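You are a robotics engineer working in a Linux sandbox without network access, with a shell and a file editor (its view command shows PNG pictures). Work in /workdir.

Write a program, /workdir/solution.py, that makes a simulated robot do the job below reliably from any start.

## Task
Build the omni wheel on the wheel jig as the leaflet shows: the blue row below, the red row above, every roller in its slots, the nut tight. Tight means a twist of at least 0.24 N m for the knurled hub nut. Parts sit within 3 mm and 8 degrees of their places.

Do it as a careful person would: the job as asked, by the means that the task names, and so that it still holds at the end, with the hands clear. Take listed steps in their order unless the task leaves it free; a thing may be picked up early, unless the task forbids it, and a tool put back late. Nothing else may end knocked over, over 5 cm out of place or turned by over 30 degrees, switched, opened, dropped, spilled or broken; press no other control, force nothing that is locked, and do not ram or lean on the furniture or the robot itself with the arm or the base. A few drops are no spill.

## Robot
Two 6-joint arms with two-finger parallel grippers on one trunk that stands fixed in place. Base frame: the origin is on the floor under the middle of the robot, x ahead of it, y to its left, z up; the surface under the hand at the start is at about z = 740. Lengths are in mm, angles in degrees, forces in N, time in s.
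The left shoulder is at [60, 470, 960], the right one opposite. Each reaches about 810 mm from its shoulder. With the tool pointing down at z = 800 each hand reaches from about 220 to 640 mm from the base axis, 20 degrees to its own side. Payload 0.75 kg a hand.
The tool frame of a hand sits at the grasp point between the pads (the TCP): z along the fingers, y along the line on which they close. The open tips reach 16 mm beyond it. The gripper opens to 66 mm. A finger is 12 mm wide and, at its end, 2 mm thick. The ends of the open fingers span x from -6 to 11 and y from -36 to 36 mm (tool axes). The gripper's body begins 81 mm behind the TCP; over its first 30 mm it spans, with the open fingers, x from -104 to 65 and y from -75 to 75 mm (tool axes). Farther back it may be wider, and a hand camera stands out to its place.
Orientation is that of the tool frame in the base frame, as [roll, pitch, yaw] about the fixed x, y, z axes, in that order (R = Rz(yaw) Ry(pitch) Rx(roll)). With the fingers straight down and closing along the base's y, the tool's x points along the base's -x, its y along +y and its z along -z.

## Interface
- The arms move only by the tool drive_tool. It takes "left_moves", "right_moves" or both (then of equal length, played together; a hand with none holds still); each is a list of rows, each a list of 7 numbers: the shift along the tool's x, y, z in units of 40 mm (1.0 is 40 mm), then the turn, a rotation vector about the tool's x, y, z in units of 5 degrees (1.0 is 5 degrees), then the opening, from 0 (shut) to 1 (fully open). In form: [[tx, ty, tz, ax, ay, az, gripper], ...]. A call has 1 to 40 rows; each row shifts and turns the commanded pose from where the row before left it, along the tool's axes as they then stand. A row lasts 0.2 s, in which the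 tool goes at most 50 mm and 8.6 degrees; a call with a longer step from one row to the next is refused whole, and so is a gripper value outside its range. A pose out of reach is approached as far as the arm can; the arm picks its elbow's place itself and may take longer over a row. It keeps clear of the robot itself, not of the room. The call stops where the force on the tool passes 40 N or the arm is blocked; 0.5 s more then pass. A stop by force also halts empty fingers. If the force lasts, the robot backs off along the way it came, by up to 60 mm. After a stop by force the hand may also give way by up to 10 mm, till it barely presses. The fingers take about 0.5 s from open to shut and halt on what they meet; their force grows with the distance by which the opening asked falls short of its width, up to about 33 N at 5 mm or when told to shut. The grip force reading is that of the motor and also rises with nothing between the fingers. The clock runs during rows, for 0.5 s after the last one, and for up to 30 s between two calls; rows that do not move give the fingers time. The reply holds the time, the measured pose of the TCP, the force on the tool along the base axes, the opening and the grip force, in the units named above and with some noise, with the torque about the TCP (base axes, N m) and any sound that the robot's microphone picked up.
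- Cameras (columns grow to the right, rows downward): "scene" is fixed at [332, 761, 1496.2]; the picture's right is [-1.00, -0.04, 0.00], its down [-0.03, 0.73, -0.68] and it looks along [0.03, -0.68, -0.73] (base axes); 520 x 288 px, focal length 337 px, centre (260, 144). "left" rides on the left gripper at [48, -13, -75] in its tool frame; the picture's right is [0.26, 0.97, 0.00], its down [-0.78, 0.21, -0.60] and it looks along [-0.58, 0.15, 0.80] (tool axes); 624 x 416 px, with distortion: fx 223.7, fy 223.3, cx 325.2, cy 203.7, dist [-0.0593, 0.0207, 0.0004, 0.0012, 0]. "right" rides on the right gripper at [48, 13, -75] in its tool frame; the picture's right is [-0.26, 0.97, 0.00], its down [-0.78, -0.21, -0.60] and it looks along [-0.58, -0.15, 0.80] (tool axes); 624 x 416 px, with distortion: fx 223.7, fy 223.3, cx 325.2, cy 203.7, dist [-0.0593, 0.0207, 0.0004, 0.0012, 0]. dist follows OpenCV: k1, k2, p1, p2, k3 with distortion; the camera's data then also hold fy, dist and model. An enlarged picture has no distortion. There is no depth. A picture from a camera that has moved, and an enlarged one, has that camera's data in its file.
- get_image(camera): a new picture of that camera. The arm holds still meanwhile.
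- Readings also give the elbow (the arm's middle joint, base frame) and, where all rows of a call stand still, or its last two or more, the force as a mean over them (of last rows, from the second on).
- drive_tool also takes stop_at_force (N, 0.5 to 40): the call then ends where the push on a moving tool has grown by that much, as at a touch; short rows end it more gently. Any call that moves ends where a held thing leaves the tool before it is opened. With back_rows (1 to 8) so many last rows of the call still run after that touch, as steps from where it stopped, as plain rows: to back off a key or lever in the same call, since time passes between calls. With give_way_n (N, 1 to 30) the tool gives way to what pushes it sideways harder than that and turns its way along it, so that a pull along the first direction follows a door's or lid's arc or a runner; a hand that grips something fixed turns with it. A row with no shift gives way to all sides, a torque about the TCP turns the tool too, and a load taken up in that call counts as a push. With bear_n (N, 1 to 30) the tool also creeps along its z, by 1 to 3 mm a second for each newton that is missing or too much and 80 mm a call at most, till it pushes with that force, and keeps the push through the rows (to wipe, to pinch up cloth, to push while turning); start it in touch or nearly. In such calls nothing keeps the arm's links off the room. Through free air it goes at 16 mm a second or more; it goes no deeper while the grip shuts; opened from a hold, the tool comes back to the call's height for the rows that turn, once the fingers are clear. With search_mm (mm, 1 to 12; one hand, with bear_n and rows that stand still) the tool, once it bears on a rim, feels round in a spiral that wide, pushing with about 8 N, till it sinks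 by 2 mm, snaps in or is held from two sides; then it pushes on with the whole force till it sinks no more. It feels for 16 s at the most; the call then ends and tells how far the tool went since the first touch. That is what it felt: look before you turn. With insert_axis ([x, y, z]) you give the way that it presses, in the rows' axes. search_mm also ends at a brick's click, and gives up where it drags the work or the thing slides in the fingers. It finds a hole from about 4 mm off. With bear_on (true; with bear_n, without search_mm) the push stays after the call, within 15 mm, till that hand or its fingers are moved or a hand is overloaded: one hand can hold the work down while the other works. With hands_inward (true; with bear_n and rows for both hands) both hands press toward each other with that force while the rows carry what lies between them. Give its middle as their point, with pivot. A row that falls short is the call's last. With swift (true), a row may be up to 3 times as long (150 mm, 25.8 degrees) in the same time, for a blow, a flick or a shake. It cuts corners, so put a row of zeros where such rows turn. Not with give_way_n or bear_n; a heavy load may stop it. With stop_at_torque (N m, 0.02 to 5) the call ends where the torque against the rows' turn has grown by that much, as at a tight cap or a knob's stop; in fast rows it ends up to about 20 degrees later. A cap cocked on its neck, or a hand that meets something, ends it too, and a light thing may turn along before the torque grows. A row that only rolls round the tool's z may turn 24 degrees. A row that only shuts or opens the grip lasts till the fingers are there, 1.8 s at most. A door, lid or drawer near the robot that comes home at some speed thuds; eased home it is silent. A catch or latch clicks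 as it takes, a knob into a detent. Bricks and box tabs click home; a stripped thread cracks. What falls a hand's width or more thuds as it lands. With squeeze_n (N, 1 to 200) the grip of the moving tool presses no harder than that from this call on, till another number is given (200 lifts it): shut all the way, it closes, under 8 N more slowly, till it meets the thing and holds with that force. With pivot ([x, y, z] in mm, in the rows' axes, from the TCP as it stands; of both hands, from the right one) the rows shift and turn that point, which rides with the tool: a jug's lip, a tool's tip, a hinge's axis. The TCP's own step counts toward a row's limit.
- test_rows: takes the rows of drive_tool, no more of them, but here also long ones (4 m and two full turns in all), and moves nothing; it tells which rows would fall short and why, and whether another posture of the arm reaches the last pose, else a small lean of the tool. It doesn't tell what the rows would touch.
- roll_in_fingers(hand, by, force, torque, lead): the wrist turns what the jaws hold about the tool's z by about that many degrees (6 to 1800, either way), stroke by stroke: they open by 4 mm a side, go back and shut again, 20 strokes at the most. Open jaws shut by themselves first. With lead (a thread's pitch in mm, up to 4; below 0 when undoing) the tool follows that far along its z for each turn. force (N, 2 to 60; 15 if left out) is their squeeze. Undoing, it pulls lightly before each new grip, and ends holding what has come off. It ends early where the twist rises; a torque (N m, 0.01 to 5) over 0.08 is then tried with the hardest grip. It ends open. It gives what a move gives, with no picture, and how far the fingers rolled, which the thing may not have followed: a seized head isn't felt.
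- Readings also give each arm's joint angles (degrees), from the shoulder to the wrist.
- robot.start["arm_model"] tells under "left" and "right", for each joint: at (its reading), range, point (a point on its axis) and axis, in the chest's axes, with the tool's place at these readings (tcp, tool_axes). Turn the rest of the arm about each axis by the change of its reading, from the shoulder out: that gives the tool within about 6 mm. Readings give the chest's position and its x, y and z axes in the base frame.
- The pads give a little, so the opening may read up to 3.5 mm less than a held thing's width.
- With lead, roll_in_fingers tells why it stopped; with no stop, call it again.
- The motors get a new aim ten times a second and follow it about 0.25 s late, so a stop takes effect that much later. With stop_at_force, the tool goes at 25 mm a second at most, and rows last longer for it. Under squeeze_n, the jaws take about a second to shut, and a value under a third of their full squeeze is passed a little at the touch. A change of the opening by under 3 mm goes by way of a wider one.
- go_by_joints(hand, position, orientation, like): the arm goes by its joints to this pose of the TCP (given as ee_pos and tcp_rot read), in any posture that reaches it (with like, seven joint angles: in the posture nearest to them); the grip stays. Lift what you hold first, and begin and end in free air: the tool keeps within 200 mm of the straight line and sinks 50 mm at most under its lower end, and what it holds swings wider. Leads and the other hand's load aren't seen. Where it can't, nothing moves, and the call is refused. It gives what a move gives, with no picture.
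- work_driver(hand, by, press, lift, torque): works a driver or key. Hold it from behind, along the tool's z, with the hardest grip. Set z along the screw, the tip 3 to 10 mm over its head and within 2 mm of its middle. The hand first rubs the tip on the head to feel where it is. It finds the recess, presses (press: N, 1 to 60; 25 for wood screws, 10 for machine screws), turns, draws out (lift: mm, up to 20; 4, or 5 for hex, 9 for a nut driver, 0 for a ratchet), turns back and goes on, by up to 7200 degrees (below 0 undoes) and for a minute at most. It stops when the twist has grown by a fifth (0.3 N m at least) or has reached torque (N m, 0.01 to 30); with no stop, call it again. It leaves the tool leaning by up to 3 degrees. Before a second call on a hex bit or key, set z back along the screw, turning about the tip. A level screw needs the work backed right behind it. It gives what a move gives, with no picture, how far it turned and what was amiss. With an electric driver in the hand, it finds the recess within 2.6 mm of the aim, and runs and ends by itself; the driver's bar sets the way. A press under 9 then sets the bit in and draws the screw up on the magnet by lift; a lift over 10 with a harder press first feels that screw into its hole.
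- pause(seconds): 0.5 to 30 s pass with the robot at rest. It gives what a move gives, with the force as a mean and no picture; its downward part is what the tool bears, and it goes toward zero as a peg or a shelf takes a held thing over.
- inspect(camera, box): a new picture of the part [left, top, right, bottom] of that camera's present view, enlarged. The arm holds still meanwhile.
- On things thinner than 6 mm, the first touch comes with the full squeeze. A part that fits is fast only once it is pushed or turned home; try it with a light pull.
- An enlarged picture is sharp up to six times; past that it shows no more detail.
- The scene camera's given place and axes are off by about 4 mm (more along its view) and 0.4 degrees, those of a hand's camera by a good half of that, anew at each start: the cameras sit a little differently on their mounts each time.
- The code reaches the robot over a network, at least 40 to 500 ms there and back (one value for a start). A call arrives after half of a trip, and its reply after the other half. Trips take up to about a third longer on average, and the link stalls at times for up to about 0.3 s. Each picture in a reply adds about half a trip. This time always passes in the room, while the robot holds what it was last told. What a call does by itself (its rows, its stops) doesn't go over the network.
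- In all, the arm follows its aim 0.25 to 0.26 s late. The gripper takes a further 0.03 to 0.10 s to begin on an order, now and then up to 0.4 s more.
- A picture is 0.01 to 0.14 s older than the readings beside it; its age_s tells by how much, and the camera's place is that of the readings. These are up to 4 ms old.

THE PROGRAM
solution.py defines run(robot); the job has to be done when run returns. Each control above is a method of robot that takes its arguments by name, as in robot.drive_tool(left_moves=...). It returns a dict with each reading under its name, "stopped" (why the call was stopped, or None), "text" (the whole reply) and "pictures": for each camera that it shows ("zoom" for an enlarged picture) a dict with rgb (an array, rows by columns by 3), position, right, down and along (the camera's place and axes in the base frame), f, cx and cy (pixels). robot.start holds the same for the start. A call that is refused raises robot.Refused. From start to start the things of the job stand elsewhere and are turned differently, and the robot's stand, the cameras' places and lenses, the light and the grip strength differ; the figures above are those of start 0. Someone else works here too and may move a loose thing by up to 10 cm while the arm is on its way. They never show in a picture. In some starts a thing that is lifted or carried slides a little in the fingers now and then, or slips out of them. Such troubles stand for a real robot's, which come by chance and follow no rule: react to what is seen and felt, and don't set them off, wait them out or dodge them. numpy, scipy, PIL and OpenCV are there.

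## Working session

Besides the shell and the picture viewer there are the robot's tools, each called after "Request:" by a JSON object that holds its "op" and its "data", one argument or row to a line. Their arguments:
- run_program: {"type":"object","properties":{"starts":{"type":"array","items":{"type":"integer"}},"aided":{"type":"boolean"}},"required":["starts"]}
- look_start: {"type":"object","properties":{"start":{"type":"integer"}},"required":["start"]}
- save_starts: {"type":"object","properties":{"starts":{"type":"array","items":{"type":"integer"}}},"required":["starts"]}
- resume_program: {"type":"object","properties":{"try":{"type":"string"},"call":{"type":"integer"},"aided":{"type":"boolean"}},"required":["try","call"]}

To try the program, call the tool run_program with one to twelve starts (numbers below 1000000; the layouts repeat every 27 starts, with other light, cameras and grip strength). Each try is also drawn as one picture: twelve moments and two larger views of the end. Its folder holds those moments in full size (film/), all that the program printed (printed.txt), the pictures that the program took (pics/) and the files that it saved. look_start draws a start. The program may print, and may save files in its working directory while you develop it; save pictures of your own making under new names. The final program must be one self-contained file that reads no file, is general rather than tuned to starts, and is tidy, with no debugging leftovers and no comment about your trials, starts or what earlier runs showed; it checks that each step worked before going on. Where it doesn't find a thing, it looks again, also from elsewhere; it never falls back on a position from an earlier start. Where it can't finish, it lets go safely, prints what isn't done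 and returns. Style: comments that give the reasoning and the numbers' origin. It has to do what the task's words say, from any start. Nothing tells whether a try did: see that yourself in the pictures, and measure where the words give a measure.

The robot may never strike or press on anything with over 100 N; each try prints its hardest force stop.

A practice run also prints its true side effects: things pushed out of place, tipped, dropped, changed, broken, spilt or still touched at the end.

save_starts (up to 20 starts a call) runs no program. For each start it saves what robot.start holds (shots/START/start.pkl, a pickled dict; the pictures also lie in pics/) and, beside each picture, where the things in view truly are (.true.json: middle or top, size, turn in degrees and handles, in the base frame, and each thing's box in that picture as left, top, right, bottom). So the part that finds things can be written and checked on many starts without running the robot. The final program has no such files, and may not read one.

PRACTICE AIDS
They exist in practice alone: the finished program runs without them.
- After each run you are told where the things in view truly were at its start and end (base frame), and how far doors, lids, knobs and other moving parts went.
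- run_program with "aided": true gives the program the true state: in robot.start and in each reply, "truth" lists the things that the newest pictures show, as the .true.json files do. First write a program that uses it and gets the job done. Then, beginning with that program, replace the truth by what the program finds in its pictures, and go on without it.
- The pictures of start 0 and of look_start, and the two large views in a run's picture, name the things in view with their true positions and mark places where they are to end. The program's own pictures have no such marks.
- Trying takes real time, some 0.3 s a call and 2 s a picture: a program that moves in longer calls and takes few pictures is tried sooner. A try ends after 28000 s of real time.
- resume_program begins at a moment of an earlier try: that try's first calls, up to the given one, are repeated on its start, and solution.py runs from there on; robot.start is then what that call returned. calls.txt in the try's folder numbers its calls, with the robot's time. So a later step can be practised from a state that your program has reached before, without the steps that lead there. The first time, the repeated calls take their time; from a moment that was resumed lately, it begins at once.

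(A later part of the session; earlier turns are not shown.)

```bash
cd /workdir; sed -n 1,300p parts/6_job.py
```

```text
# ------------------------------------------------------------------- the job

# The leaflet's steps: a part, what it goes on, and its seat there. The heights add up the parts'
# thicknesses from the hub's flange. The nut first rests on the stud's end, THREAD above the washer.
STACK = {"blue disc": shift(z=10), "blue cover": shift(z=20), "red disc": shift(z=35) @ rz(30),
         "red cover": shift(z=45) @ rz(30), "washer": shift(z=60), "nut": shift(z=71.5)}
SOCKET = shift(z=28) @ rz(30)
POCKETS = rz(np.arange(6) * 60) @ shift(39, 0, 7) @ rz(90)
STEPS = [("hub", "jig", SOCKET)] + [step for name, seat in STACK.items() for step in
                                    [(name, "hub", seat)] + [("roller", name, pocket) for pocket in POCKETS if "disc" in name]]
THREAD, PITCH = 7.5, 1.5
# Twists in N m: a free nut reads under 0.1. The aim lies above the task's measure by thrice the reading's noise.
BEARING, TIGHT, AIMED_TWIST = 0.15, 0.24, 0.36


class Job:
    def __init__(self, robot):
        self.arms = [Arm(robot, "left"), Arm(robot, "right")]
        self.things, self.steps, self.twist = [], list(STEPS), 0
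        self.held = self.grasp = self.working = None      # the grasp is the tool's pose in the held part's frame
        self.clutter, self.bare = level_grid(BENCH, TABLE, 1)[..., 2].copy(), np.ones((1, 1), bool)

    def the(self, name):
        return next(thing for thing in self.things if thing.name == name)

    def loose(self, *names):
        return [thing for thing in self.things if thing.name in names and not thing.mounted]

    def lack(self, name):
        """How many things of this name are still to be found."""
        return (12 if name == "roller" else 1) - sum(thing.name == name for thing in self.things)

    def top(self):
        """The wheel's uppermost plate, or before there is one its hub: it shows how the whole wheel stands."""
        return max((thing for thing in self.things if thing.mounted and thing.shape.radius > 30),
                   key=lambda thing: thing.pose[2, 3], default=None)

    def relief(self, *without):
        return Relief(self.clutter, [thing for thing in self.things if thing not in (*without, self.held)])

    def future(self, *without):
        """The relief with the finished wheel on the jig."""
        hub = self.the("jig").pose @ SOCKET
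        wheel = [Thing(name, hub @ seat) for name, seat in STACK.items()] + [Thing("hub", hub)]
        return Relief(self.relief(*without).maps[0], wheel)

    def travel(self, arm, goal, lowest=TABLE):
        """Go to a posture over everything on the way; the other arm makes room first."""
        if self.working not in (None, arm):
            self.travel(self.working, PARKED, TABLE + 120)
        self.working = arm
        load = apply(inv(self.grasp), self.held.shape.corners[::3]) if self.held else BODY[:0]
        arm.follow(route(arm, goal, self.relief(), load, lowest), 0.6 if self.held else 1)
        arm.start_at(arm.aim)       # relative rows let the commanded pose drift by millimetres

    # ---- looking

    def scan(self, scatter):
        """Pictures of the whole work place, a wide and a narrow one from each pose."""
        views = []
        for arm in self.arms[::-1]:
            for pose in survey_poses(arm, scatter):
                self.travel(arm, arm.joints(pose))
                views += [arm.view([0, 0, 624, 416]), arm.view([156, 0, 468, 208])]
        return views

    def look_around(self, point, distance, radius, count):
        arm, views = min(self.arms, key=lambda arm: norm(arm.shoulder - point)), []
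        for tool in viewpoints(arm, point, distance, count, self.relief()):
            self.travel(arm, arm.joints(tool), TABLE + 90)
            views.append(arm.look(point, radius))
        return views

    def examine(self, part):
        """Whether close pictures show the part about where it is taken to be; they refine its pose and the wheel's."""
        near = norm(part.middle[:2] - self.the("jig").middle[:2]) < 55
        views = self.look_around(part.middle, 190, 72 if near else part.shape.radius + 25, 3)
        group = [thing for thing in self.things if near and (thing.mounted or thing.name == "jig") and thing is not part]
        part.expect(2, 2, 6)
        adjust(list(itertools.product([*group, part], views)), [*self.things, part], (3, 2, 1.2, 0.8))
        part.score = agreement(part, views, self.things, 0.5)[0]
        note("examined", self.working.robot.n, part.name, part.middle, part.score, len(views))
        return part.score > (0.2 if part.name == "roller" else 0.4)

    def gather(self, names, views, overview=None, sure=1):
        """Add the lacking things of these names; finds that agree less than `sure` must stand a close look."""
        finds = []
        for name in filter(self.lack, names):
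            guesses = [*wheel_guesses(name, self.things), *(table_guesses(name, overview, self.things) if overview else ())]
            finds += find(name, guesses, views, self.things, self.lack(name))
        for thing in distinct(finds):
            if self.lack(thing.name) and thing.score > 0.13 and (thing.score > sure or self.examine(thing) and thing.score > 0.3):
                self.things.append(thing)
                note("found", thing.name, thing.middle, thing.score)
                cell = (thing.middle[:2] - BENCH[::2]).astype(int).tolist()
                cv2.circle(self.clutter, cell, int(thing.shape.radius) + 10, TABLE, -1)
                if thing.name == "washer" and abs(thing.pose[2, 3] - TABLE - 14) < 2.5:
                    self.things.append(Thing("stand", shift(*thing.pose[:2, 3], TABLE)))

    def survey(self):
        """Find everything and calibrate the arms, each by means of the other, from large things to small."""
        for scatter in (False, True, True):
            views = self.scan(scatter)
            calibrate_roughly(self.arms, views)
            self.things, overview = [], Overview(views[::2])
            for names in (["jig"], ["tray"], ["board"], ["blue disc", "red disc", "blue cover", "red cover"]):
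                self.gather(names, views[::2], overview, 0)
            if not self.lack("jig") and len(self.things) > 4:
                break
        else:
            raise Trouble("the jig and the discs are not to be seen")
        calibrate_finely(self.arms, views, self.things)
        overview = Overview(views)
        self.clutter, self.bare = surroundings(overview, self.things)
        for _ in range(2):      # what is found first refines the calibration for what is still lacking
            self.gather(["hub", "washer", "nut"], views, overview, 0.45)
            self.gather(["roller"], views, overview, 0.35)
            calibrate_finely(self.arms, views, [thing for thing in self.things if thing.name != "stand"])
        self.clutter, self.bare = surroundings(overview, self.things)

    def inspect_jig(self):
        """The jig's square plate leaves two ways for its six-sided socket to be turned; close pictures decide."""
        jig = self.the("jig")
        views = self.look_around(apply(jig.pose, 34 * UP), 170, 62, 3)
        jig.expect(2, 1, 0.5)
        adjust([(jig, view) for view in views], self.things, (3, 2, 1.2, 0.8))
        sockets = [Thing("socket", jig.pose @ rz(angle)) for angle in (0, 90)]
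        note("socket", [100 * agreement(socket, views, (), 0.8)[0] for socket in sockets], heading(jig.pose[:, 0]), between(jig.expected, jig.pose))
        jig.expect(1, 1, 0.5, max(sockets, key=lambda socket: agreement(socket, views, (), 0.8)[0]).pose)

    def move_wheel(self, motion):
        """Note that the wheel has moved, with all that lies on it."""
        for thing in self.things:
            if thing.middle[2] > TABLE + 35 and norm((thing.middle - self.the("jig").middle)[:2]) < 50:
                thing.expect(1, 1, 0.7, motion @ thing.pose)

    def inspect_wheel(self):
        """Close pictures of the wheel from all sides. They also show whether it is tilted in its socket."""
        views, top = self.look_around(apply(self.the("jig").pose, 55 * UP), 190, 80, 5), self.top()
        others, best = [thing for thing in self.things if thing is not top], 0.3
        for tilts in ([0], range(-16, 17, 4)):
            if top and best < 0.5:
                fit = Thing(top.name, top.pose)
                seek(fit, views, others, 7, (0, 2, 4, 6), box(tilts, tilts, (-3, 0, 3)))
                fit.expect(3, 2, 3)
                adjust([(fit, view) for view in views], others, (3, 2, 1.2, 0.8))
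                score = agreement(fit, views, others)[0]
                note("wheel", self.working.robot.n, between(top.pose, fit.pose), score)
                if score > best:
                    best = score
                    self.move_wheel(fit.pose @ inv(top.pose))
        return views

    def search(self, name, place):
        """Look for a lost part on the wheel, round a place and all over the table, till it is found."""
        bare = (self.bare & (self.relief().maps[0] <= TABLE))[::2, ::2]
        if norm((place - self.the("jig").middle)[:2]) < 130:
            self.gather([name], self.inspect_wheel())
        if self.lack(name):
            views = self.look_around(np.array([*np.clip(place[:2], (320, -420), (680, 560)), TABLE]), 280, 170, 5)
            self.gather([name], views, views and Overview(views, bare))
        if self.lack(name):
            views = self.scan(True)
            self.gather([name], views, Overview(views, bare))

    def observe(self, arm, thing, span):
        """Fit a thing's pose to a new picture, if need be searching within `span` mm. Gives the agreement."""
        view, before, fits = arm.look(thing.middle, thing.shape.radius + span + 8), thing.pose, []
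        for reach in (0, span):
            thing.pose = before
            seek(thing, [view], self.things, reach, [0], [(0, 0, 0)], 1.0)
            thing.expect(5, 0.7, 1.5)
            adjust([(thing, view)], self.things, (2, 1.2, 0.8))
            fits.append((agreement(thing, [view], self.things, 0.5)[0], thing.pose))
        score, pose = max(fits, key=lambda fit: fit[0])
        note("saw", arm.robot.n, thing.name, between(before, pose), score)
        thing.expect(1, 1, 1, pose if score > 0.25 else before)
        return score

    def feel(self, arm):
        """See how the held part sits in the fingers."""
        part = self.held
        view = arm.look(apply(arm.pose @ inv(self.grasp), part.shape.middle), part.shape.radius + 8)
        fits = []
        for slid in (False, True):
            part.pose = view.tool @ inv(self.grasp)
            if slid:
                turns = box(range(-24, 25, 6), range(-45, 46, 9) if part.name == "roller" else [0], [0])
                seek(part, [view], (), 6, range(-8, 5, 2), turns[:, :2] @ [view.tool[:3, 1], UP], 1.2)
            part.expect(1.5, 1.5, 5)
            adjust([(part, view)], (), (3, 2, 1.2, 0.8))
            fits.append((agreement(part, [view], (), 0.5)[0] - 0.05 * slid, part.pose))
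            if fits[0][0] > 0.4:
                break
        score, part.pose = max(fits, key=lambda fit: fit[0])
        note("in hand", arm.robot.n, between(inv(self.grasp), inv(view.tool) @ part.pose), [100 * fit[0] for fit in fits], (inv(view.tool) @ part.pose)[:3, 3], arm.width)
        if score < 0.2:
            raise Trouble(f"the {part.name} has shifted in the fingers")
        self.grasp = inv(part.pose) @ view.tool
        # No picture shows a round part's spin, so it counts as square to the hand.
        if part.name == "roller":
            self.grasp = rx(np.degrees(np.arctan2(-self.grasp[1, 2], -self.grasp[2, 2]))) @ self.grasp
        elif part.name in ("washer", "nut"):
            self.grasp = rz(-heading(self.grasp[:, 1])) @ self.grasp

    # ---- handling

    def lower(self, arm, goal, heights, across=0.8):
        """Come down through these heights over the goal, but no farther once something bears the hand."""
        for height in heights:
            arm.creep(shift(z=height) @ goal, across)
            note("  at", height, tip_step(arm.goal, arm.pose), between(arm.goal, arm.pose)[3:5], arm.push)
            if arm.push > 6 and tip_step(arm.goal, arm.pose)[3] > 4:
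                break

    def pick(self, part, move):
        arm, grasp = move.arm, inv(levelled(part)) @ move.pick
        above = apply(part.pose, part.shape.corners)[:, 2].max() - apply(move.pick, TIP)[2] + 16
        self.travel(arm, arm.joints(shift(z=above) @ move.pick @ shift(z=-60)), TABLE + 90)
        if self.observe(arm, part, 10) < 0.2:
            raise Trouble(f"the {part.name} is not where it was")
        arm.follow([arm.above(levelled(part) @ grasp, above + rise) for rise in (22, 11, 0)], 0.4)
        if self.observe(arm, part, 3) < 0.1:        # so close, the fingers hide much of it
            raise Trouble(f"the {part.name} is not where it was")
        tool = levelled(part) @ grasp
        if part.name == "washer" and apply(grasp, TIP)[2] > 0:
            tool = shift(z=-3) @ tool       # the tips shut along the table
        arm.grip(move.width + move.gap)
        self.lower(arm, tool, [above - 8])
        arm.settle(1.2)
        self.lower(arm, tool, [*np.arange(above - 16, 9, -9), 6, 2.5, 0])
        arm.settle(0.8, 1.2)
        note("closing", tip_step(arm.goal, arm.pose), arm.push)
        arm.grip(0, 20)
        note("closed", tip_step(arm.goal, arm.pose), arm.width, arm.reply[arm.side + "_grip_force"])
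        # A roller that is taken askew may turn till the fingers have its barrel or its pins.
        if not (18 < arm.width < 37 if part.name == "roller" else -4.5 < arm.width - move.width < 2):
            raise Trouble(f"the fingers missed the {part.name}")
        inside = inv(arm.pose) @ levelled(part)
        inside[1, 3] = inv(grasp)[1, 3]       # the fingers centre what they shut on
        self.held, self.grasp = part, inv(inside)
        arm.rise(max(self.relief().depth(part.pose[None, :3, 3]), 8) + 18)      # off whatever it is threaded on
        self.feel(arm)

    def ending(self, arm, target, drops=False):
        """The cost of putting the held part down at a target as it now sits in the fingers, and the tool's pose."""
        ends = Options(arm, self.held.name, [(self.grasp, arm.width + 1, 0)], target, self.relief(), NARROW_GAP, drops)
        return ends.costs[0], ends.tools[0]

    def put(self, arm, target, holder=None):
        """Bring the held part to a target, on the table or on its holder, and let go."""
        part, drops = self.held, holder is not None and self.held.name == "roller"
        # Fingers that reach below the part let it go that much higher.
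        for rise in (0, 2, 4, 6):
            cost, tool = self.ending(arm, shift(z=rise) @ target, drops)
            if cost < FAR:
                break
        else:
            raise Trouble(f"the {part.name} cannot be put down as it is held")
        note("goal cost", cost, rise)
        aimed, entry = tool @ inv(self.grasp), 0
        if holder and not drops:
            entry = max(apply(holder.pose, holder.shape.corners)[:, 2].max() - aimed[2, 3], 0)
        self.travel(arm, arm.above(tool, entry + 40))
        for last in (False, False, True):
            arm.follow([arm.above(tool, entry + rise) for rise in (28, 18)], 0.3)
            self.feel(arm)
            if drops:       # The hub has play in its socket, so the disc may have turned.
                before = holder.pose
                self.observe(arm, holder, 0)
                aimed = holder.pose @ inv(before) @ aimed
            tool = aimed @ self.grasp
            if norm(between(arm.goal, tool)[3:5]) > 3 + entry / 20:
                if arm.spare(tool) < -1:
                    raise Trouble(f"the {part.name} has turned in the fingers")
                arm.follow([arm.above(tool, entry + rise) for rise in (40, 28, 18)], 0.3)
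            if self.insert(arm, aimed, entry) or not holder:
                break
            if last:
                raise Trouble(f"the {part.name} does not go down")
            arm.rise(entry + 40 - tip_step(tool, arm.pose)[3])
        part.pose = min(target @ symmetries(part.name), key=lambda pose: norm(between(pose, aimed)))
        self.let_go(arm)

    def insert(self, arm, aimed, entry):
        """Lower the held part to a pose, `entry` mm below where it meets its holder. Tells whether it got there."""
        tool, keyed = aimed @ self.grasp, entry and self.held.name not in ("washer", "nut")
        self.lower(arm, tool, entry + np.array([11, 7, 4]))
        arm.settle(0.8)
        if entry > 20:      # The stud leaves room for one more trim before the hexagon begins.
            self.lower(arm, tool, entry - np.array([3, 9]))
            arm.settle(0.8)
            entry -= 13
        self.lower(arm, tool, np.linspace(entry + 4, 0, int(entry / 7) + 3)[1:], 0.4 if entry else 0.8)
        arm.settle(3 if entry else 0.8, 1.5)
        note("down", tip_step(tool, arm.pose), between(tool, arm.pose)[3:5], arm.push)
        if keyed and 2 < tip_step(tool, arm.pose)[3] < 10:
            # Rollers have play along their pins, so a cover's arm may land on one. A turn to and fro frees it.
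```

```bash
cd /workdir; sed -n 301,600p parts/6_job.py; cat dev/t_common.py dev/t_job.py dev/logw.py dev/off.py dev/show.py
```

```text
            for spin in (5, -5, 0):
                arm.creep(aimed @ rz(spin) @ self.grasp, 0.2, 0)
            note("wiggled", tip_step(tool, arm.pose), between(tool, arm.pose)[3:5], arm.push)
        miss = tip_step(tool, arm.pose)
        return -4.5 < miss[3] < (3.2 if keyed else 6) and (entry or norm(miss[:2]) < 1.8)

    def let_go(self, arm):
        """Open a little, rise over all that is round the fingers, and only then open wide."""
        self.held = None
        arm.grip(arm.width + 1 + NARROW_GAP)
        arm.rise(np.clip(self.relief().depth(apply(arm.pose, [TIP]), 12), 15, 70) + 14)
        arm.opening = OPEN

    def back_off(self):
        """After a trouble: set down what the hand may still hold, and get it into free air."""
        arm = self.working
        for last in (False, False, True):
            try:
                arm.pause()
                if self.held and arm.width > 10 and not last:
                    arm.rise(np.clip(self.relief().depth(apply(arm.pose, [TIP]), 12), 0, 70) + 25)
                    arm.start_at(arm.aim)
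                    spots = rests(self.arms, self.held, self.future(), self.bare)
                    self.put(arm, min(spots, key=lambda spot: self.ending(arm, shift(z=4) @ spot)[0]))
                else:
                    self.let_go(arm)
                    arm.start_at(arm.aim)
                return
            except Trouble as trouble:
                print(f"While backing off: {trouble}.")

    def carry(self, part, holder, seat, failures):
        """One move of a part toward its seat on the holder, or without these to a rest. Tells whether it worked."""
        # The fingers reach below the washer, so it is let go a little above its seat.
        target = holder and holder.pose @ seat @ shift(z=3.5 * (part.name == "washer"))
        move = plan(self.arms, part, target, self.relief(part), self.bare, self.future(part), failures)
        note("== plan", move.arm.robot.n, part.name, part.middle, move.arm.side, move.cost, move.width, move.target is target, np.degrees(np.arccos(-0.99999 * np.array([move.pick[2, 2], move.place[2, 2]]))))
        try:
            if move.cost >= FAR:
                raise Trouble(f"no hand can get at the {part.name}")
            self.pick(part, move)
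            self.put(move.arm, move.target, holder if move.target is target else None)
            if move.target is target:
                part.pose = part.pose @ shift(z=-3.5 * (part.name == "washer"))
                if not (self.examine(part) and sits(part, holder.pose @ seat)):
                    raise Trouble(f"the {part.name} is not in its seat")
            return True
        except Trouble as trouble:
            note("TROUBLE", move.arm.robot.n, trouble, self.working.pose[:3, 3])
            print(f"Looking again: {trouble}.")
            if self.held:
                part.pose = move.arm.pose @ inv(self.grasp)
            self.back_off()
            self.things.remove(part)
            self.search(part.name, part.middle)
            return False

    def easiest(self, part, relief):
        return [Options(arm, part.name, grasps(part.name), levelled(part), relief, WIDE_GAP) for arm in self.arms]

    def clear_jig(self):
        """Move away the small parts that lie on the wheel or that its growth would make hard to take."""
        def in_the_way(part):
            now, later = [min(end.costs.min() for end in self.easiest(part, relief)) for relief in reliefs]
            return later > min(now + 8, 22) and norm(part.middle - self.the("jig").middle) < 200

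        small = self.loose("roller", "nut")
        failures, reliefs = 0, (self.relief(*small), self.future(*small))
        for _ in range(10):
            parts = list(filter(in_the_way, self.loose("roller", "nut")))
            if not parts:
                break
            failures += not self.carry(parts[failures % len(parts)], None, None, failures)

    def choose(self, parts, seat):
        """The roller that suits a pocket best; one that has strayed onto the wheel goes first."""
        places = [Options(arm, "roller", grasps("roller"), seat, self.relief(*parts), NARROW_GAP, True) for arm in self.arms]

        def cost(part):
            picks = self.easiest(part, self.relief(part))
            least = min(end.costs.min() for end in picks)
            return (min(move.cost for move in map(Move, picks, places)) - 0.7 * min(least, 20) + FAR * (least >= FAR)
                    - 4 * FAR * (part.middle[2] > TABLE + 40))
        return min(parts, key=cost)

    def reach_for(self, arm, tool, width):
        """Bring the open fingers round something of this width on top of the wheel."""
        self.travel(arm, arm.above(tool, 45))
        arm.opening = width + WIDE_GAP
        arm.follow([arm.above(tool, rise) for rise in (30, 16)], 0.3)
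        arm.settle(1.5)
        self.lower(arm, tool, (10, 4))

    def level_wheel(self):
        """A light push on the rim can wedge the hub askew in its socket: take it by its top and press it home."""
        for tries in range(4):
            if not self.top() or self.top().pose[2, 2] > np.cos(np.radians(2.5)):
                return True
            hub, seat = self.the("hub"), self.the("jig").pose @ SOCKET
            upright = nudge(seat, np.r_[0, 0, 0, np.degrees(np.cross(self.top().pose[:3, 2], UP))]) @ inv(seat)
            nuts = [thing for thing in self.things if thing.name == "nut" and thing.mounted]
            width, height = (33.4, nuts[0].pose[2, 3] - seat[2, 3] + 4) if nuts else (16, 65)
            ways = [(pinch(height, lean), width, 0) for lean in range(-54, 55, 6)]
            end = min((Options(arm, "nut", ways, seat, self.relief(hub, *nuts), WIDE_GAP) for arm in self.arms),
                      key=lambda end: end.costs.min())
            note("== level", self.working.robot.n, self.top().pose[:2, 2] * 57, end.costs.min())
            if end.costs.min() >= FAR or tries == 3:
                return False
            arm, tool = end.arm, end.tools[end.costs.argmin()]
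            aside = shift(*height * self.top().pose[:2, 2])
            try:
                self.reach_for(arm, aside @ tool, width)
                arm.creep(aside @ tool)
                arm.settle(1.5, 1.5)
                arm.grip(0, 20)
                for spin, depth in ((0, 2), (4, 6), (-4, 8), (0, 8)):
                    arm.creep(seat @ rz(spin) @ shift(z=-depth) @ inv(seat) @ tool, 0.8, 0)
                self.let_go(arm)
            except Trouble:
                self.back_off()
            self.move_wheel(upright)
            self.inspect_wheel()

    def mount(self, name, holder, seat):
        failures = 0
        for _ in range(12):
            self.level_wheel()
            if not self.loose(name):
                self.search(name, holder.middle)
            parts = self.loose(name)
            if not parts:
                raise Trouble(f"no {name} is to be seen")
            for part in parts:
                if sits(part, holder.pose @ seat):
                    part.mounted = True
                    part.expect(1, 1, 0.7)
                    return
            part = self.choose(parts, holder.pose @ seat) if name == "roller" else parts[0]
            failures += not self.carry(part, holder, seat, failures)
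        raise Trouble(f"the {name} does not go into its seat")

    def turn_nut(self, arm, tool, first, last, gap):
        """One stroke from one angle to another, with the nut `gap` above the washer. Gives the angle reached.

        The twist rises over the last 70 degrees or so. Fingers that slip on the knurl roll the nut
        sideways and would tip the wheel, so the steps get short and end where the twist rises no more.
        """
        angle, peak = first, (-1, first)
        while angle < last and self.twist < AIMED_TWIST and (self.twist < BEARING or angle - peak[1] < 20):
            step = min(5 if self.twist > BEARING else 15 if gap - angle * PITCH / 360 < 1.5 else 60, last - angle)
            arm.follow(arm.joints(tool(np.linspace(angle, angle + step, int(step / 6) + 2)[1:])))
            angle, twists = angle + step, [arm.twist]
            while len(twists) < 3 and np.mean(twists) > max(self.twist, BEARING):
                arm.pause()
                twists.append(arm.twist)
            peak = max(peak, (np.mean(twists), angle))
            self.twist = max(self.twist, peak[0])
            note("  turn", angle, np.multiply(twists, 100), tip_step(arm.goal, arm.pose), arm.width, arm.reply[arm.side + "_grip_force"])
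        return angle

    def screw_down(self, nut, hub):
        """Run the nut down and tighten it, stroke by stroke, with the hardest grip."""
        seat = shift(*nut.pose[:2, 3], (hub.pose @ STACK["nut"])[2, 3] - THREAD)
        strokes = {arm: best_stroke(arm, seat, self.relief(nut)) for arm in self.arms}
        arm = min(strokes, key=lambda arm: strokes[arm][0])
        cost, grasp, span = strokes[arm]
        note("== stroke", arm.robot.n, arm.side, cost, span, np.degrees(np.arccos(-0.99999 * grasp[2, 2])))
        if cost >= FAR:
            raise Trouble("no hand can turn the nut")
        gap, width, tries = nut.pose[2, 3] - seat[2, 3], HOLDS["nut"][0], 0

        def tool(angle, rise=0):
            return shift(z=max(gap, 0) + rise) @ seat @ rz(-angle) @ grasp

        self.reach_for(arm, tool(0), width)
        # The thread may take a turn or two to catch.
        while gap > -4 * PITCH:
            arm.creep(tool(8 * (tries % 4)))
            arm.settle(1.2, 1.5)
            arm.grip(0)
            if abs(arm.width - width) > 4:
                raise Trouble("the fingers missed the nut")
            angle = self.turn_nut(arm, tool, 8 * (tries % 4), span, gap)
            gap -= angle * PITCH / 360
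            tries += self.twist > BEARING
            if self.twist > AIMED_TWIST or tries == 8 or tries >= 4 and self.twist > (TIGHT + AIMED_TWIST) / 2:
                break
            # Each new try on the tight nut meets the knurl at another angle.
            arm.grip(width + WIDE_GAP)
            arm.start_at(arm.aim)
            back = arm.joints(tool(np.linspace(angle, 8 * (tries % 4), int(angle / 12) + 2), 9))
            arm.follow([*back, arm.above(tool(8 * (tries % 4)), 4)])
        nut.pose = shift(z=max(gap, 0) if self.twist > BEARING else THREAD) @ seat
        self.let_go(arm)

    def tighten(self):
        nut, hub = self.the("nut"), self.the("hub")
        for _ in range(3):
            try:
                self.level_wheel()
                self.screw_down(nut, hub)
            except Trouble as trouble:
                note("TROUBLE", self.working.robot.n, trouble, self.working.pose[:3, 3])
                print(f"Looking again: {trouble}.")
                self.back_off()
            if not self.examine(nut):
                self.things.remove(nut)
                self.search("nut", hub.middle)
                if self.lack("nut") or norm(self.the("nut").middle[:2] - hub.middle[:2]) > 4:
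                    self.mount("nut", hub, STACK["nut"])
                nut = self.the("nut")
            if sits(nut, hub.pose @ STACK["nut"] @ shift(z=-THREAD)) and self.twist > TIGHT:
                return
            self.twist = 0
        raise Trouble("the nut does not get tight")

    def build(self):
        for arm in self.arms:
            arm.begin()
        self.survey()
        self.inspect_jig()
        while self.steps:
            name, holder, seat = self.steps[0]
            if (name == "hub" or "cover" in name) and self.lack("roller"):      # it may lie where these go
                self.search("roller", self.the("jig").middle)
            if name in ("hub", "blue disc") or "cover" in name:
                self.clear_jig()
            self.mount(name, self.the(holder), seat)
            del self.steps[0]
        self.tighten()
        if not self.level_wheel():
            raise Trouble("the wheel stands askew in the jig's socket")

    def withdraw(self):
        """Leave the hands empty and clear of the wheel."""
        for _ in range(3):
            try:
                if self.working:
                    self.travel(self.working, PARKED, TABLE + 120)
                return
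            except Trouble:
                self.back_off()


def sits(part, seat):
    """Whether a part is in its seat. A pin beside its slot lifts a roller by 2.5 mm and tilts it by 9 degrees."""
    local = inv(seat) @ part.pose
    axis = 0 if part.name == "roller" else 2
    askew = np.degrees(np.arccos(min(abs(local[axis, axis]), 1)))
    note(*(("   sits", part.name, local[:3, 3], askew) if norm(local[:3, 3]) < 25 else ()))
    return norm(local[:2, 3]) < 2.8 and -2.5 < local[2, 3] < 2.2 and askew < 7


def run(robot):
    job = Job(robot)
    try:
        job.build()
        print(f"The wheel is built; the nut took a twist of {job.twist:.2f} N m.")
    except Trouble as trouble:
        left = [name for name, _, _ in job.steps] + ["tightening the nut"] * bool(job.twist < TIGHT)
        print(f"Not done, as {trouble}. Still lacking: {', '.join(left) or 'nothing else'}.")
        if job.working:
            job.back_off()
    job.withdraw()

import sys,os,pickle,traceback,time,json,fcntl,resource,ctypes,gc; sys.path.insert(0,'/workdir/dev')
from logw import Log
def fmt(w):
    if isinstance(w,(list,tuple,np.ndarray)):
        try: return '['+' '.join('%.1f'%x for x in np.ravel(w))+']'
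        except Exception: return str(w)
    return '%.2f'%w if isinstance(w,(float,np.floating)) else str(w)
def note(*words):
    if words:
        with open('notes.txt','a') as f: f.write(' '.join(map(fmt,words))+'\n')
def dump(job):
    R=job.arms[0].robot;k=len(STEPS)-len(job.steps)
    S=dict(k=k,n=R.n,arms=[{a:b for a,b in vars(x).items() if a not in('robot','reply')} for x in job.arms],things=[{a:b for a,b in vars(t).items() if a!='shape'} for t in job.things],
      clutter=job.clutter[::2,::2].astype(np.int16),bare=job.bare[::2,::2],working=job.working and job.working.side)
    pickle.dump(S,open('state%04d.pkl'%R.n,'wb'));gc.collect();ctypes.CDLL('libc.so.6').malloc_trim(0)
    note('#### STATE',k,'call',R.n,'wall %.0f cpu %.0f mem %.0f'%(time.time()-R.t0,time.process_time(),resource.getrusage(0).ru_maxrss/1e3))
def restore(job,f):
    S=pickle.load(open(f,'rb'));job.arms[0].robot.n=S['n']
    for a,d in zip(job.arms,S['arms']):
        vars(a).update(d)
        if a.side==S['working']: job.working=a
    for d in S['things']:
        t=Thing(d['name'],d['pose']);vars(t).update(d);job.things.append(t)
    job.clutter,job.bare=[x.repeat(2,0).repeat(2,1) for x in (S['clutter'].astype(np.float32),S['bare'])];del job.steps[:S['k']]
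_run,_Job=run,Job
def locked(f):
    def g(*a,**k):
        with open('/tmp/heavy%d.lock'%(os.getpid()%2),'w') as h:
            fcntl.flock(h,fcntl.LOCK_EX);r=f(*a,**k);ctypes.CDLL('libc.so.6').malloc_trim(0);return r
    return g
calibrate_roughly,Overview=locked(calibrate_roughly),locked(Overview)
class Job(_Job):
    def mount(s,*a): dump(s);super().mount(*a)
    def tighten(s): dump(s);super().tighten()
    def clear_jig(s): dump(s);super().clear_jig()
    def build(s):
        R=s.arms[0].robot
        if R.start['time']>1:
            for a in s.arms: a.pause();a.begin=lambda:None
            F=json.load(open('/workdir/dev/cfg.json'))
            restore(s,min(F,key=lambda f:sum(norm(d['q']-a.q) for d,a in zip(pickle.load(open(f,'rb'))['arms'],s.arms))));s.survey=s.inspect_jig=lambda:None
        super().build()
    def withdraw(s): super().withdraw();dump(s);note('END twist',s.twist,'steps left',len(s.steps))
def run(robot):
    try: _run(Log(robot))
    except BaseException as e: note(traceback.format_exc());print(repr(e)[:300])
import pickle,time
class Watchdog(BaseException): pass
class Log:
    """wraps robot; keeps replies without pixels (pics are in pics/NNN_cam.png)"""
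    def __init__(s,robot):
        s._r=robot; s.start=robot.start; s.Refused=robot.Refused; s.n=0; s.t0=time.time(); s.f=open('log.pkl','wb'); s.put('start',{},robot.start)
    def put(s,n,kw,r):
        r=dict(r); r['pictures']={c:{k:v for k,v in p.items() if k!='rgb'} for c,p in r.get('pictures',{}).items()}
        pickle.dump((n,kw,r),s.f); s.f.flush()
    def __getattr__(s,n):
        def f(**kw):
            s.n+=1
            if s.n>2600 or time.time()-s.t0>3600: raise Watchdog('watchdog %d %.0f'%(s.n,time.time()-s.t0))
            try: r=getattr(s._r,n)(**kw)
            except s.Refused as e: s.put(n,kw,{'text':'REFUSED '+str(e)}); raise
            s.put(n,kw,r); return r
        return f
def load(d,pics=True):
    import cv2
    out=[];f=open(d+'/log.pkl','rb')
    while True:
        try: out.append(pickle.load(f))
        except EOFError: break
    if pics:
        import glob
        F=sorted(glob.glob(d+'/pics/*_zoom.png'),key=lambda f:int(f.split('/')[-1].split('_')[0]))
        Z=[(i,r['pictures']['zoom']) for i,(n,kw,r) in enumerate(out) if n=='inspect' and 'zoom' in r['pictures']]
        if F and F[0].split('/')[-1].startswith('000'): F=F[1:]
        for (i,p),f in zip(Z,F):
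            p['file']=f
            if pics is True or i in pics: p['rgb']=cv2.imread(f)[...,::-1].copy()
    return out
class Fake:
    def __init__(s,start): s.start=start
import sys,pickle,time,json,glob;sys.path.insert(0,'/workdir/dev')
import lib
from lib import *
from logw import *
exec(open('/workdir/dev/t_common.py').read())
def note(*w):
    if w: print(*map(fmt,w))
lib.note=note
np.set_printoptions(precision=2,suppress=True,linewidth=200)
def replay(d,pics=True):
    L=load(d,pics);arms={s:Arm(Fake(L[0][2]),s) for s in('left','right')};views=[]
    for a in arms.values():
        if a.side in L[0][2]['pictures']: a.read(L[0][2]);a.know_camera(L[0][2]['pictures'][a.side])
    for i,(n,kw,r) in enumerate(L):
        if n=='inspect' and kw['camera'] in arms:
            if 'rgb' in r['pictures']['zoom']:
                v=View(arms[kw['camera']],r['pictures']['zoom']);v.n=i;v.truth=r.get('truth');views.append(v)
        elif n=='get_image' and kw['camera'] in arms: arms[kw['camera']].know_camera(r['pictures'][kw['camera']])
        elif 'left_ee_pos' in r:
            for a in arms.values(): a.read(r)
    return list(arms.values()),views,L
def truth(s):
    D={}
    for f in glob.glob(f'/workdir/shots/{s%27}/pics/*.true.json'):
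        for t in json.load(open(f))['things']: D[(t['name'],tuple(t['centre']))]=t
    return list(D.values())
def save(name,im): cv2.imwrite(name,np.ascontiguousarray(im[...,::-1]))
def tile(ims,cols,sc=1):
    h=max(i.shape[0] for i in ims);w=max(i.shape[1] for i in ims);M=np.zeros((h*((len(ims)+cols-1)//cols),w*cols,3),np.uint8)
    for k,i in enumerate(ims): M[k//cols*h:k//cols*h+i.shape[0],k%cols*w:k%cols*w+i.shape[1]]=i
    return cv2.resize(M,None,fx=sc,fy=sc,interpolation=cv2.INTER_AREA)
def mosaic(views,z=748,step=1.5):
    g=level_grid(BENCH,z,step);S=[]
    for v in views:
        im,ok=v.from_above(g);im=im.astype(np.float32);im[~ok]=np.nan;S.append(im)
    import warnings;warnings.simplefilter('ignore')
    return np.nan_to_num(np.nanmedian(S,0)).astype(np.uint8)[::-1]
def draw(view,things,others=(),n=260,up=1):
    im=cv2.resize(view.rgb,None,fx=up,fy=up,interpolation=cv2.INTER_CUBIC)
    for t in things:
        P,N=visible_edges(t,view,others,n);o=[1]*len(P)
        for (u,v),oo in zip((view.pixels(P)+.5)*up-.5,o):
            if 0<=u<im.shape[1]-1 and 0<=v<im.shape[0]-1: im[int(round(v)),int(round(u))]=(0,255,0) if oo else (255,0,255)
    return im
def crop(view,thing,things=None,size=400,margin=1.15,n=260,others=()):
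    import copy
    c=view.pixels(thing.middle);C=view.pixels(apply(thing.pose,np.concatenate(thing.shape.solids)));c=(C.min(0)+C.max(0))/2;r=np.abs(C-c).max()*margin;k=size/2/r
    M=np.array([[k,0,size/2-k*c[0]],[0,k,size/2-k*c[1]]]);v=copy.copy(view)
    v.rgb=cv2.warpAffine(view.rgb,M,(size,size),flags=cv2.INTER_CUBIC);v.free=cv2.warpAffine(view.free,M,(size,size));v.f=view.f*k;v.centre=view.centre*k+M[:,2]
    return draw(v,[thing] if things is None else things,others,n)
def scene(s,run='014'):
    arms,views,L=replay(f'/workdir/runs/{run}_start{s}');views=views[:48];E,T=pickle.load(open(f'/workdir/dev/found{s}.pkl','rb'))
    for a,e in zip(arms,E): a.errors=e
    for v in views: v.update()
    return arms,views,[Thing(n,p) for n,p in T]
def aims(d):
    """per drive call: n, side, aim, q, time, rows"""
    L=load(d,False);A={s:Arm(Fake(L[0][2]),s) for s in('left','right')};out=[]
    for i,(n,kw,r) in enumerate(L):
        if n=='go_by_joints':
            a=A[kw['hand']];a.command=shift(*kw['position']);a.command[:3,:3]=Rotation.from_euler('xyz',kw['orientation'],degrees=True).as_matrix()
        if n=='drive_tool' and 'time' in r:
            s='left' if 'left_moves' in kw else 'right';a=A[s];a.read(r)
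            if a.command is None: continue
            for row in kw[s+'_moves']: a.command=a.command@nudge(np.eye(4),np.array(row[:6])*[40,40,40,5,5,5])
            out.append((i,s,a.joints(a.command,False),a.q,r['time'],len(kw[s+'_moves']),a.jacobian(a.q),r))
            if r['stopped']: a.command=a.pose
    return out
def state(run,n):
    """job at the last state dump before call n, and the log"""
    f=[f for f in sorted(glob.glob(f'/workdir/runs/{run}/state*.pkl')) if int(f[-8:-4])<=n][-1];job=Job(Fake(None));restore(job,f);return job,load('/workdir/runs/'+run,[-1])
def viewat(job,L,i):
    n,kw,r=L[i];a=job.arms[kw['camera']=='right'];a.read(next(x[2] for x in L[i::-1] if 'left_ee_pos' in x[2]));p=dict(r['pictures']['zoom']);p['rgb']=cv2.imread(p['file'])[...,::-1].copy();return View(a,p)
def viewsin(job,L,a,b): return [viewat(job,L,i) for i in range(a,b+1) if L[i][0]=='inspect']
import sys;sys.path.insert(0,'/workdir/dev')
from off import *
# show.py cols scale run[:offset] call[xK] ... (xK: the K last pictures up to that call); several runs allowed
ims=[]
for w in sys.argv[3:]:
    if 'start' in w:
        d,_,o=w.partition(':');o=int(o or 0);L=load('/workdir/runs/'+d,[-1]);Z=[i for i,x in enumerate(L) if x[0]=='inspect'];continue
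    n,_,k=w.partition('x')
    for i in [i for i in Z if i+o<=int(n)][-int(k or 1):]:
        im=cv2.imread(L[i][2]['pictures']['zoom']['file'])[...,::-1].copy();cv2.putText(im,str(i+o),(5,30),0,1,(0,255,0),2);ims.append(im)
save('/tmp/m1.png',tile(ims,int(sys.argv[1]),float(sys.argv[2])))
```

```bash
cd /workdir; grep -nE "TROUBLE|STATE|== level|wheel" runs/024_start6/notes.txt | cut -c1-170
```

```text
37:#### STATE 0 call 405 wall 957 cpu 82 mem 384
57:#### STATE 0 call 441 wall 996 cpu 86 mem 384
83:#### STATE 1 call 490 wall 1059 cpu 87 mem 384
84:#### STATE 1 call 490 wall 1061 cpu 88 mem 384
115:#### STATE 2 call 542 wall 1136 cpu 89 mem 384
139:#### STATE 3 call 582 wall 1190 cpu 91 mem 384
163:#### STATE 4 call 637 wall 1255 cpu 93 mem 384
187:#### STATE 5 call 674 wall 1303 cpu 95 mem 384
201:TROUBLE 696 the roller has shifted in the fingers [538.5 -20.2 828.9]
210:wheel 730 [-0.0 -0.2 0.1 -0.2 -0.0 -0.1] 0.60
239:TROUBLE 953 the roller is not in its seat [504.1 -23.7 896.1]
240:wheel 975 [0.0 0.1 -0.1 -0.1 -0.2 -0.0] 0.54
267:#### STATE 6 call 1025 wall 1844 cpu 205 mem 384
281:TROUBLE 1047 the roller has shifted in the fingers [538.9 14.5 827.9]
315:#### STATE 7 call 1131 wall 1984 cpu 227 mem 384
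329:TROUBLE 1151 the roller has shifted in the fingers [511.9 32.4 832.3]
361:TROUBLE 1243 the roller is not in its seat [493.4 75.3 890.7]
362:wheel 1265 [0.4 -0.1 -0.2 0.2 -0.2 -0.1] 0.53
389:#### STATE 8 call 1320 wall 2272 cpu 285 mem 384
390:#### STATE 8 call 1320 wall 2273 cpu 286 mem 384
419:#### STATE 9 call 1370 wall 2338 cpu 287 mem 384
446:#### STATE 10 call 1424 wall 2397 cpu 289 mem 384
468:TROUBLE 1466 the roller is not in its seat [512.3 -51.7 899.5]
469:wheel 1488 [0.1 0.0 0.0 0.0 -0.0 0.1] 0.52
498:#### STATE 11 call 1574 wall 2645 cpu 363 mem 384
522:#### STATE 12 call 1613 wall 2684 cpu 365 mem 384
546:#### STATE 13 call 1658 wall 2737 cpu 369 mem 384
570:#### STATE 14 call 1699 wall 2795 cpu 371 mem 384
594:#### STATE 15 call 1735 wall 2855 cpu 372 mem 384
618:#### STATE 16 call 1782 wall 2946 cpu 374 mem 384
619:#### STATE 16 call 1782 wall 2946 cpu 374 mem 384
643:TROUBLE 1820 stopped in row 12 (left hand): the force on the tool passed its limit at 40 N (the readings are from after the stop); the commanded pose is now the measu
680:#### STATE 17 call 1914 wall 3207 cpu 379 mem 384
703:#### STATE 18 call 1958 wall 3304 cpu 381 mem 384
725:#### STATE 19 call 1993 wall 3357 cpu 383 mem 384
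```

```bash
cd /workdir; for s in 4 7 12 13 14 15 16 10 11; do echo "-- $s"; grep -E "TROUBLE|== level" runs/024_start$s/notes.txt | cut -c1-150; grep STATE runs/024_start$s/notes.txt | sed -n '1p;$p'; done; nproc; free -m; sort -n /tmp/mem.txt | head -3
```

```text
-- 4
TROUBLE 905 the roller is not in its seat [514.7 -123.4 913.0]
TROUBLE 998 stopped in row 6 (left hand): the held thing left the tool; the commanded pose is now the measured one [593.3 264.0 795.0]
TROUBLE 1058 the left hand does not follow [510.9 -49.4 840.8]
#### STATE 0 call 148 wall 442 cpu 48 mem 385
#### STATE 19 call 1528 wall 3138 cpu 140 mem 385
-- 7
#### STATE 0 call 150 wall 503 cpu 45 mem 384
#### STATE 19 call 1379 wall 2529 cpu 106 mem 384
-- 12
TROUBLE 301 the roller has shifted in the fingers [550.0 31.2 830.3]
TROUBLE 364 the roller has shifted in the fingers [548.2 31.2 827.9]
TROUBLE 425 the roller has shifted in the fingers [548.8 30.8 827.0]
#### STATE 0 call 117 wall 402 cpu 44 mem 383
#### STATE 19 call 1464 wall 2666 cpu 131 mem 383
-- 13
TROUBLE 415 the roller has shifted in the fingers [542.3 24.9 829.1]
TROUBLE 476 the roller has shifted in the fingers [540.0 26.4 826.1]
TROUBLE 605 the roller has shifted in the fingers [537.0 59.4 829.7]
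#### STATE 0 call 117 wall 392 cpu 45 mem 385
#### STATE 19 call 1413 wall 2936 cpu 157 mem 385
-- 14
TROUBLE 918 the roller is not in its seat [502.3 259.6 910.4]
#### STATE 0 call 115 wall 427 cpu 46 mem 384
#### STATE 19 call 1213 wall 2410 cpu 134 mem 384
-- 15
TROUBLE 948 stopped in row 11 (left hand): the held thing left the tool; the commanded pose is now the measured one [641.0 397.4 897.6]
#### STATE 0 call 129 wall 377 cpu 43 mem 383
#### STATE 19 call 1205 wall 2252 cpu 98 mem 383
-- 16
TROUBLE 615 the roller is not where it was [444.5 262.0 857.2]
#### STATE 0 call 115 wall 411 cpu 45 mem 385
#### STATE 19 call 1232 wall 2245 cpu 148 mem 385
-- 10
TROUBLE 236 the hub is not where it was [337.0 32.1 899.1]
TROUBLE 871 the roller is not in its seat [507.7 209.5 916.4]
TROUBLE 1120 the roller is not in its seat [507.5 210.4 917.0]
TROUBLE 1325 the roller is not in its seat [507.7 211.4 916.4]
TROUBLE 1574 the roller is not in its seat [505.8 211.6 915.6]
TROUBLE 1790 the roller is not in its seat [507.1 212.3 916.8]
TROUBLE 2006 the roller is not in its seat [505.6 214.0 915.4]
#### STATE 0 call 125 wall 411 cpu 45 mem 386
#### STATE 12 call 823 wall 1412 cpu 84 mem 386
-- 11
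TROUBLE 379 the roller is not in its seat [532.2 66.4 894.6]
TROUBLE 690 no hand can get at the roller [467.3 65.8 890.4]
TROUBLE 738 no hand can get at the roller [584.9 58.7 844.4]
TROUBLE 786 no hand can get at the roller [584.8 58.6 847.7]
TROUBLE 843 no hand can get at the roller [584.7 58.6 845.1]
TROUBLE 891 no hand can get at the roller [584.3 59.5 848.4]
TROUBLE 950 no hand can get at the roller [584.3 60.1 846.4]
TROUBLE 998 no hand can get at the roller [584.6 59.4 846.9]
TROUBLE 1055 no hand can get at the roller [584.7 59.1 848.5]
TROUBLE 1103 no hand can get at the roller [584.1 58.6 849.3]
TROUBLE 1151 no hand can get at the roller [583.9 59.7 847.0]
TROUBLE 1471 the roller is not in its seat [459.0 85.7 916.9]
TROUBLE 1631 no hand can get at the roller [517.7 51.0 920.8]
#### STATE 0 call 139 wall 419 cpu 45 mem 386
#### STATE 15 call 1631 wall 3460 cpu 695 mem 386
2
               total        used        free      shared  buff/cache   available
Mem:            3984         369        3555          13         312        3615
Swap:              0           0           0
3648 3648 3648 3648 3654 3653 3649 3649 3653 3653 3653 3468 3405 3401 3388 3379 3125 3129 3098 3067 3041 2912 2868 2850 2827 2830 2816 2795 2780 2762 2736 2713 2689 2519 2490 2523 2357 2350 2306 2262 2147 2123 2064 1975 1982 1853 1769 1804 1780 1846 1960 1932 1910 1977 1971 1966 2134 2240 2312 2337 2338 2325 2363 2344 2390 2347 2325 2343 2428 2382 2390 2438 2443 2463 2436 2451 2478 2521 2453 2447 2408 2427 2419 2418 2417 2395 2488 2470 2463 2446 2451 2467 2499 2525 2520 2502 2501 2528 2536 2534 2499 2502 2532 2517 2524 2531 2526 2520 2520 2460 2451 2441 2410 2417 2443 2420 2420 2473 2471 2447 2468 2465 2460 2485 2530 2478 2511 2538 2528 2500 2508 2530 2515 2516 2512 2540 2538 2546 2560 2487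 2506 2499 2569 2560 2579 2558 2542 2548 2553 2544 
```

```bash
cd /workdir; sed -n '1,37p;187,212p' runs/024_start6/notes.txt | cut -c1-190; grep -B1 "shifted" runs/024_start{6,12,13}/notes.txt | grep "in hand" | cut -c1-190
```

```text
found jig [507.9 -1.5 755.6] 0.62
found tray [461.8 -188.3 743.0] 0.69
found board [463.8 200.2 750.7] 0.39
found blue cover [365.7 328.6 750.5] 0.50
found red cover [557.5 313.0 754.4] 0.48
found red disc [529.0 139.5 757.4] 0.45
found blue disc [403.3 135.0 757.2] 0.42
found nut [287.4 -41.4 746.1] 0.85
found washer [306.3 46.4 755.3] 0.79
found hub [394.6 39.1 776.2] 0.53
found roller [419.8 -238.8 758.8] 0.55
found roller [343.5 -321.9 751.0] 0.54
found roller [281.3 110.4 750.1] 0.54
found roller [551.1 -187.6 759.6] 0.50
found roller [489.3 -111.5 759.1] 0.48
found roller [488.9 -330.6 750.6] 0.44
found roller [291.1 -261.6 751.0] 0.42
found roller [461.0 42.5 761.2] 0.41
found roller [531.8 -320.0 752.0] 0.38
found roller [310.9 -155.0 750.7] 0.36
examined 118 roller [634.1 -307.9 753.5] 0.68 3
found roller [634.1 -307.9 753.5] 0.68
examined 130 roller [481.4 460.7 751.5] 0.10 3
examined 143 roller [485.0 -65.7 753.4] 0.20 3
examined 154 roller [482.0 484.2 751.4] 0.12 3
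examined 164 roller [417.0 464.9 752.8] 0.10 3
examined 174 roller [414.5 485.7 750.5] 0.11 3
examined 183 roller [481.0 461.1 751.4] 0.11 3
examined 192 roller [482.0 484.0 750.9] 0.13 3
examined 205 roller [485.3 -66.2 752.4] 0.29 3
examined 217 roller [416.6 465.1 752.7] 0.11 3
socket [18.5 50.9] 90.33 [0.3 -0.2 0.2 0.0 0.1 -0.1]
examined 273 roller [484.2 -65.5 753.1] 0.12 3
examined 384 roller [485.1 -66.0 752.2] 0.19 3
examined 396 roller [416.3 461.1 751.3] 0.11 3
examined 405 roller [481.6 462.5 750.1] 0.07 3
#### STATE 0 call 405 wall 957 cpu 82 mem 384
#### STATE 5 call 674 wall 1303 cpu 95 mem 384
== plan 674 roller [365.0 -30.0 751.0] left 7.52 34.60 True [15.0 35.1]
saw 679 roller [-0.4 2.6 0.2 -0.0 -0.0 -0.3] 0.60
saw 681 roller [-0.1 0.1 0.3 -0.0 -0.0 0.0] 0.56
  at 21.98 [1.3 -0.5 0.0 2.9] [-0.4 -0.4] 1.50
  at 13.98 [0.1 0.9 0.2 0.2] [-0.0 0.1] 1.14
  at 6 [-2.6 0.9 -0.2 -1.7] [0.1 0.7] 0.41
  at 2.50 [-0.3 -1.5 -0.1 0.8] [-0.6 0.1] 0.62
  at 0 [-0.2 -0.2 -0.3 -0.7] [-0.3 0.1] 0.29
closing [-0.2 -0.2 -0.3 -0.7] 0.29
closed [0.9 0.8 0.2 -1.4] 33.60 17.80
in hand 691 [-0.8 0.2 -1.1 -0.7 -0.0 -2.1] [71.8] [3.1 0.2 11.3] 33.60
goal cost 8.54 0
in hand 696 [3.4 8.0 4.0 -10.2 -13.3 -13.8] [-2.3 15.1] [6.5 8.2 15.3] 33.60
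TROUBLE 696 the roller has shifted in the fingers [538.5 -20.2 828.9]
goal cost 0.04 0
in hand 704 [0.0 0.0 -0.1 -0.1 0.0 -0.2] [67.8] [3.2 0.2 11.2] 33.60
  at 11 [-0.8 1.6 0.2 -1.8] [0.2 0.4] 0.63
  at 7 [0.4 0.8 0.1 -0.5] [-0.0 0.1] 0.61
  at 4 [1.3 -0.7 0.1 2.4] [-0.4 -0.1] 1.70
  at 2.00 [-0.7 -0.0 -0.2 0.8] [-0.2 0.4] 1.40
  at 0.00 [-0.6 0.1 0.2 1.1] [-0.1 0.3] 1.88
down [-0.6 0.1 0.2 1.1] [-0.1 0.3] 1.88
wheel 730 [-0.0 -0.2 0.1 -0.2 -0.0 -0.1] 0.60
examined 756 roller [396.2 49.0 751.4] 0.60 3
found roller [396.2 49.0 751.4] 0.60
runs/024_start6/notes.txt-in hand 696 [3.4 8.0 4.0 -10.2 -13.3 -13.8] [-2.3 15.1] [6.5 8.2 15.3] 33.60
runs/024_start6/notes.txt-in hand 1047 [-0.0 0.3 0.1 -0.7 -0.0 -0.1] [15.8 4.8] [2.0 1.2 10.7] 33.60
runs/024_start6/notes.txt-in hand 1151 [-6.0 -2.4 3.0 32.8 7.8 33.6] [-1.0 12.4] [-1.3 -1.6 15.0] 33.80
runs/024_start12/notes.txt-in hand 301 [-0.4 0.3 0.5 -2.2 23.3 -5.2] [5.8 7.8] [2.7 -0.3 12.3] 33.40
runs/024_start12/notes.txt-in hand 364 [0.6 -0.0 0.9 -0.2 0.0 -0.0] [13.2 -36.6] [2.6 -0.4 12.6] 33.60
runs/024_start12/notes.txt-in hand 425 [0.0 0.0 -0.0 -0.0 0.0 -0.1] [-3.9 -34.2] [3.2 -0.4 11.7] 33.70
runs/024_start13/notes.txt-in hand 415 [-2.2 0.1 3.1 -1.3 18.0 -0.2] [10.6 10.7] [2.6 -0.1 12.9] 33.50
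runs/024_start13/notes.txt-in hand 476 [-0.2 0.1 0.4 -1.2 -0.0 -0.4] [4.2 -2.7] [2.5 -0.1 12.6] 33.70
runs/024_start13/notes.txt-in hand 605 [-1.0 -0.1 3.6 0.5 -12.0 -0.1] [3.8 5.7] [2.5 -0.9 15.1] 33.70
```

```bash
cd /workdir; export OMP_NUM_THREADS=1; rm -f /tmp/m1.png; python3 dev/show.py 3 0.6 024_start6 696 1047 1151 024_start12 301 024_start13 415 605
```

```text
(no output)
```

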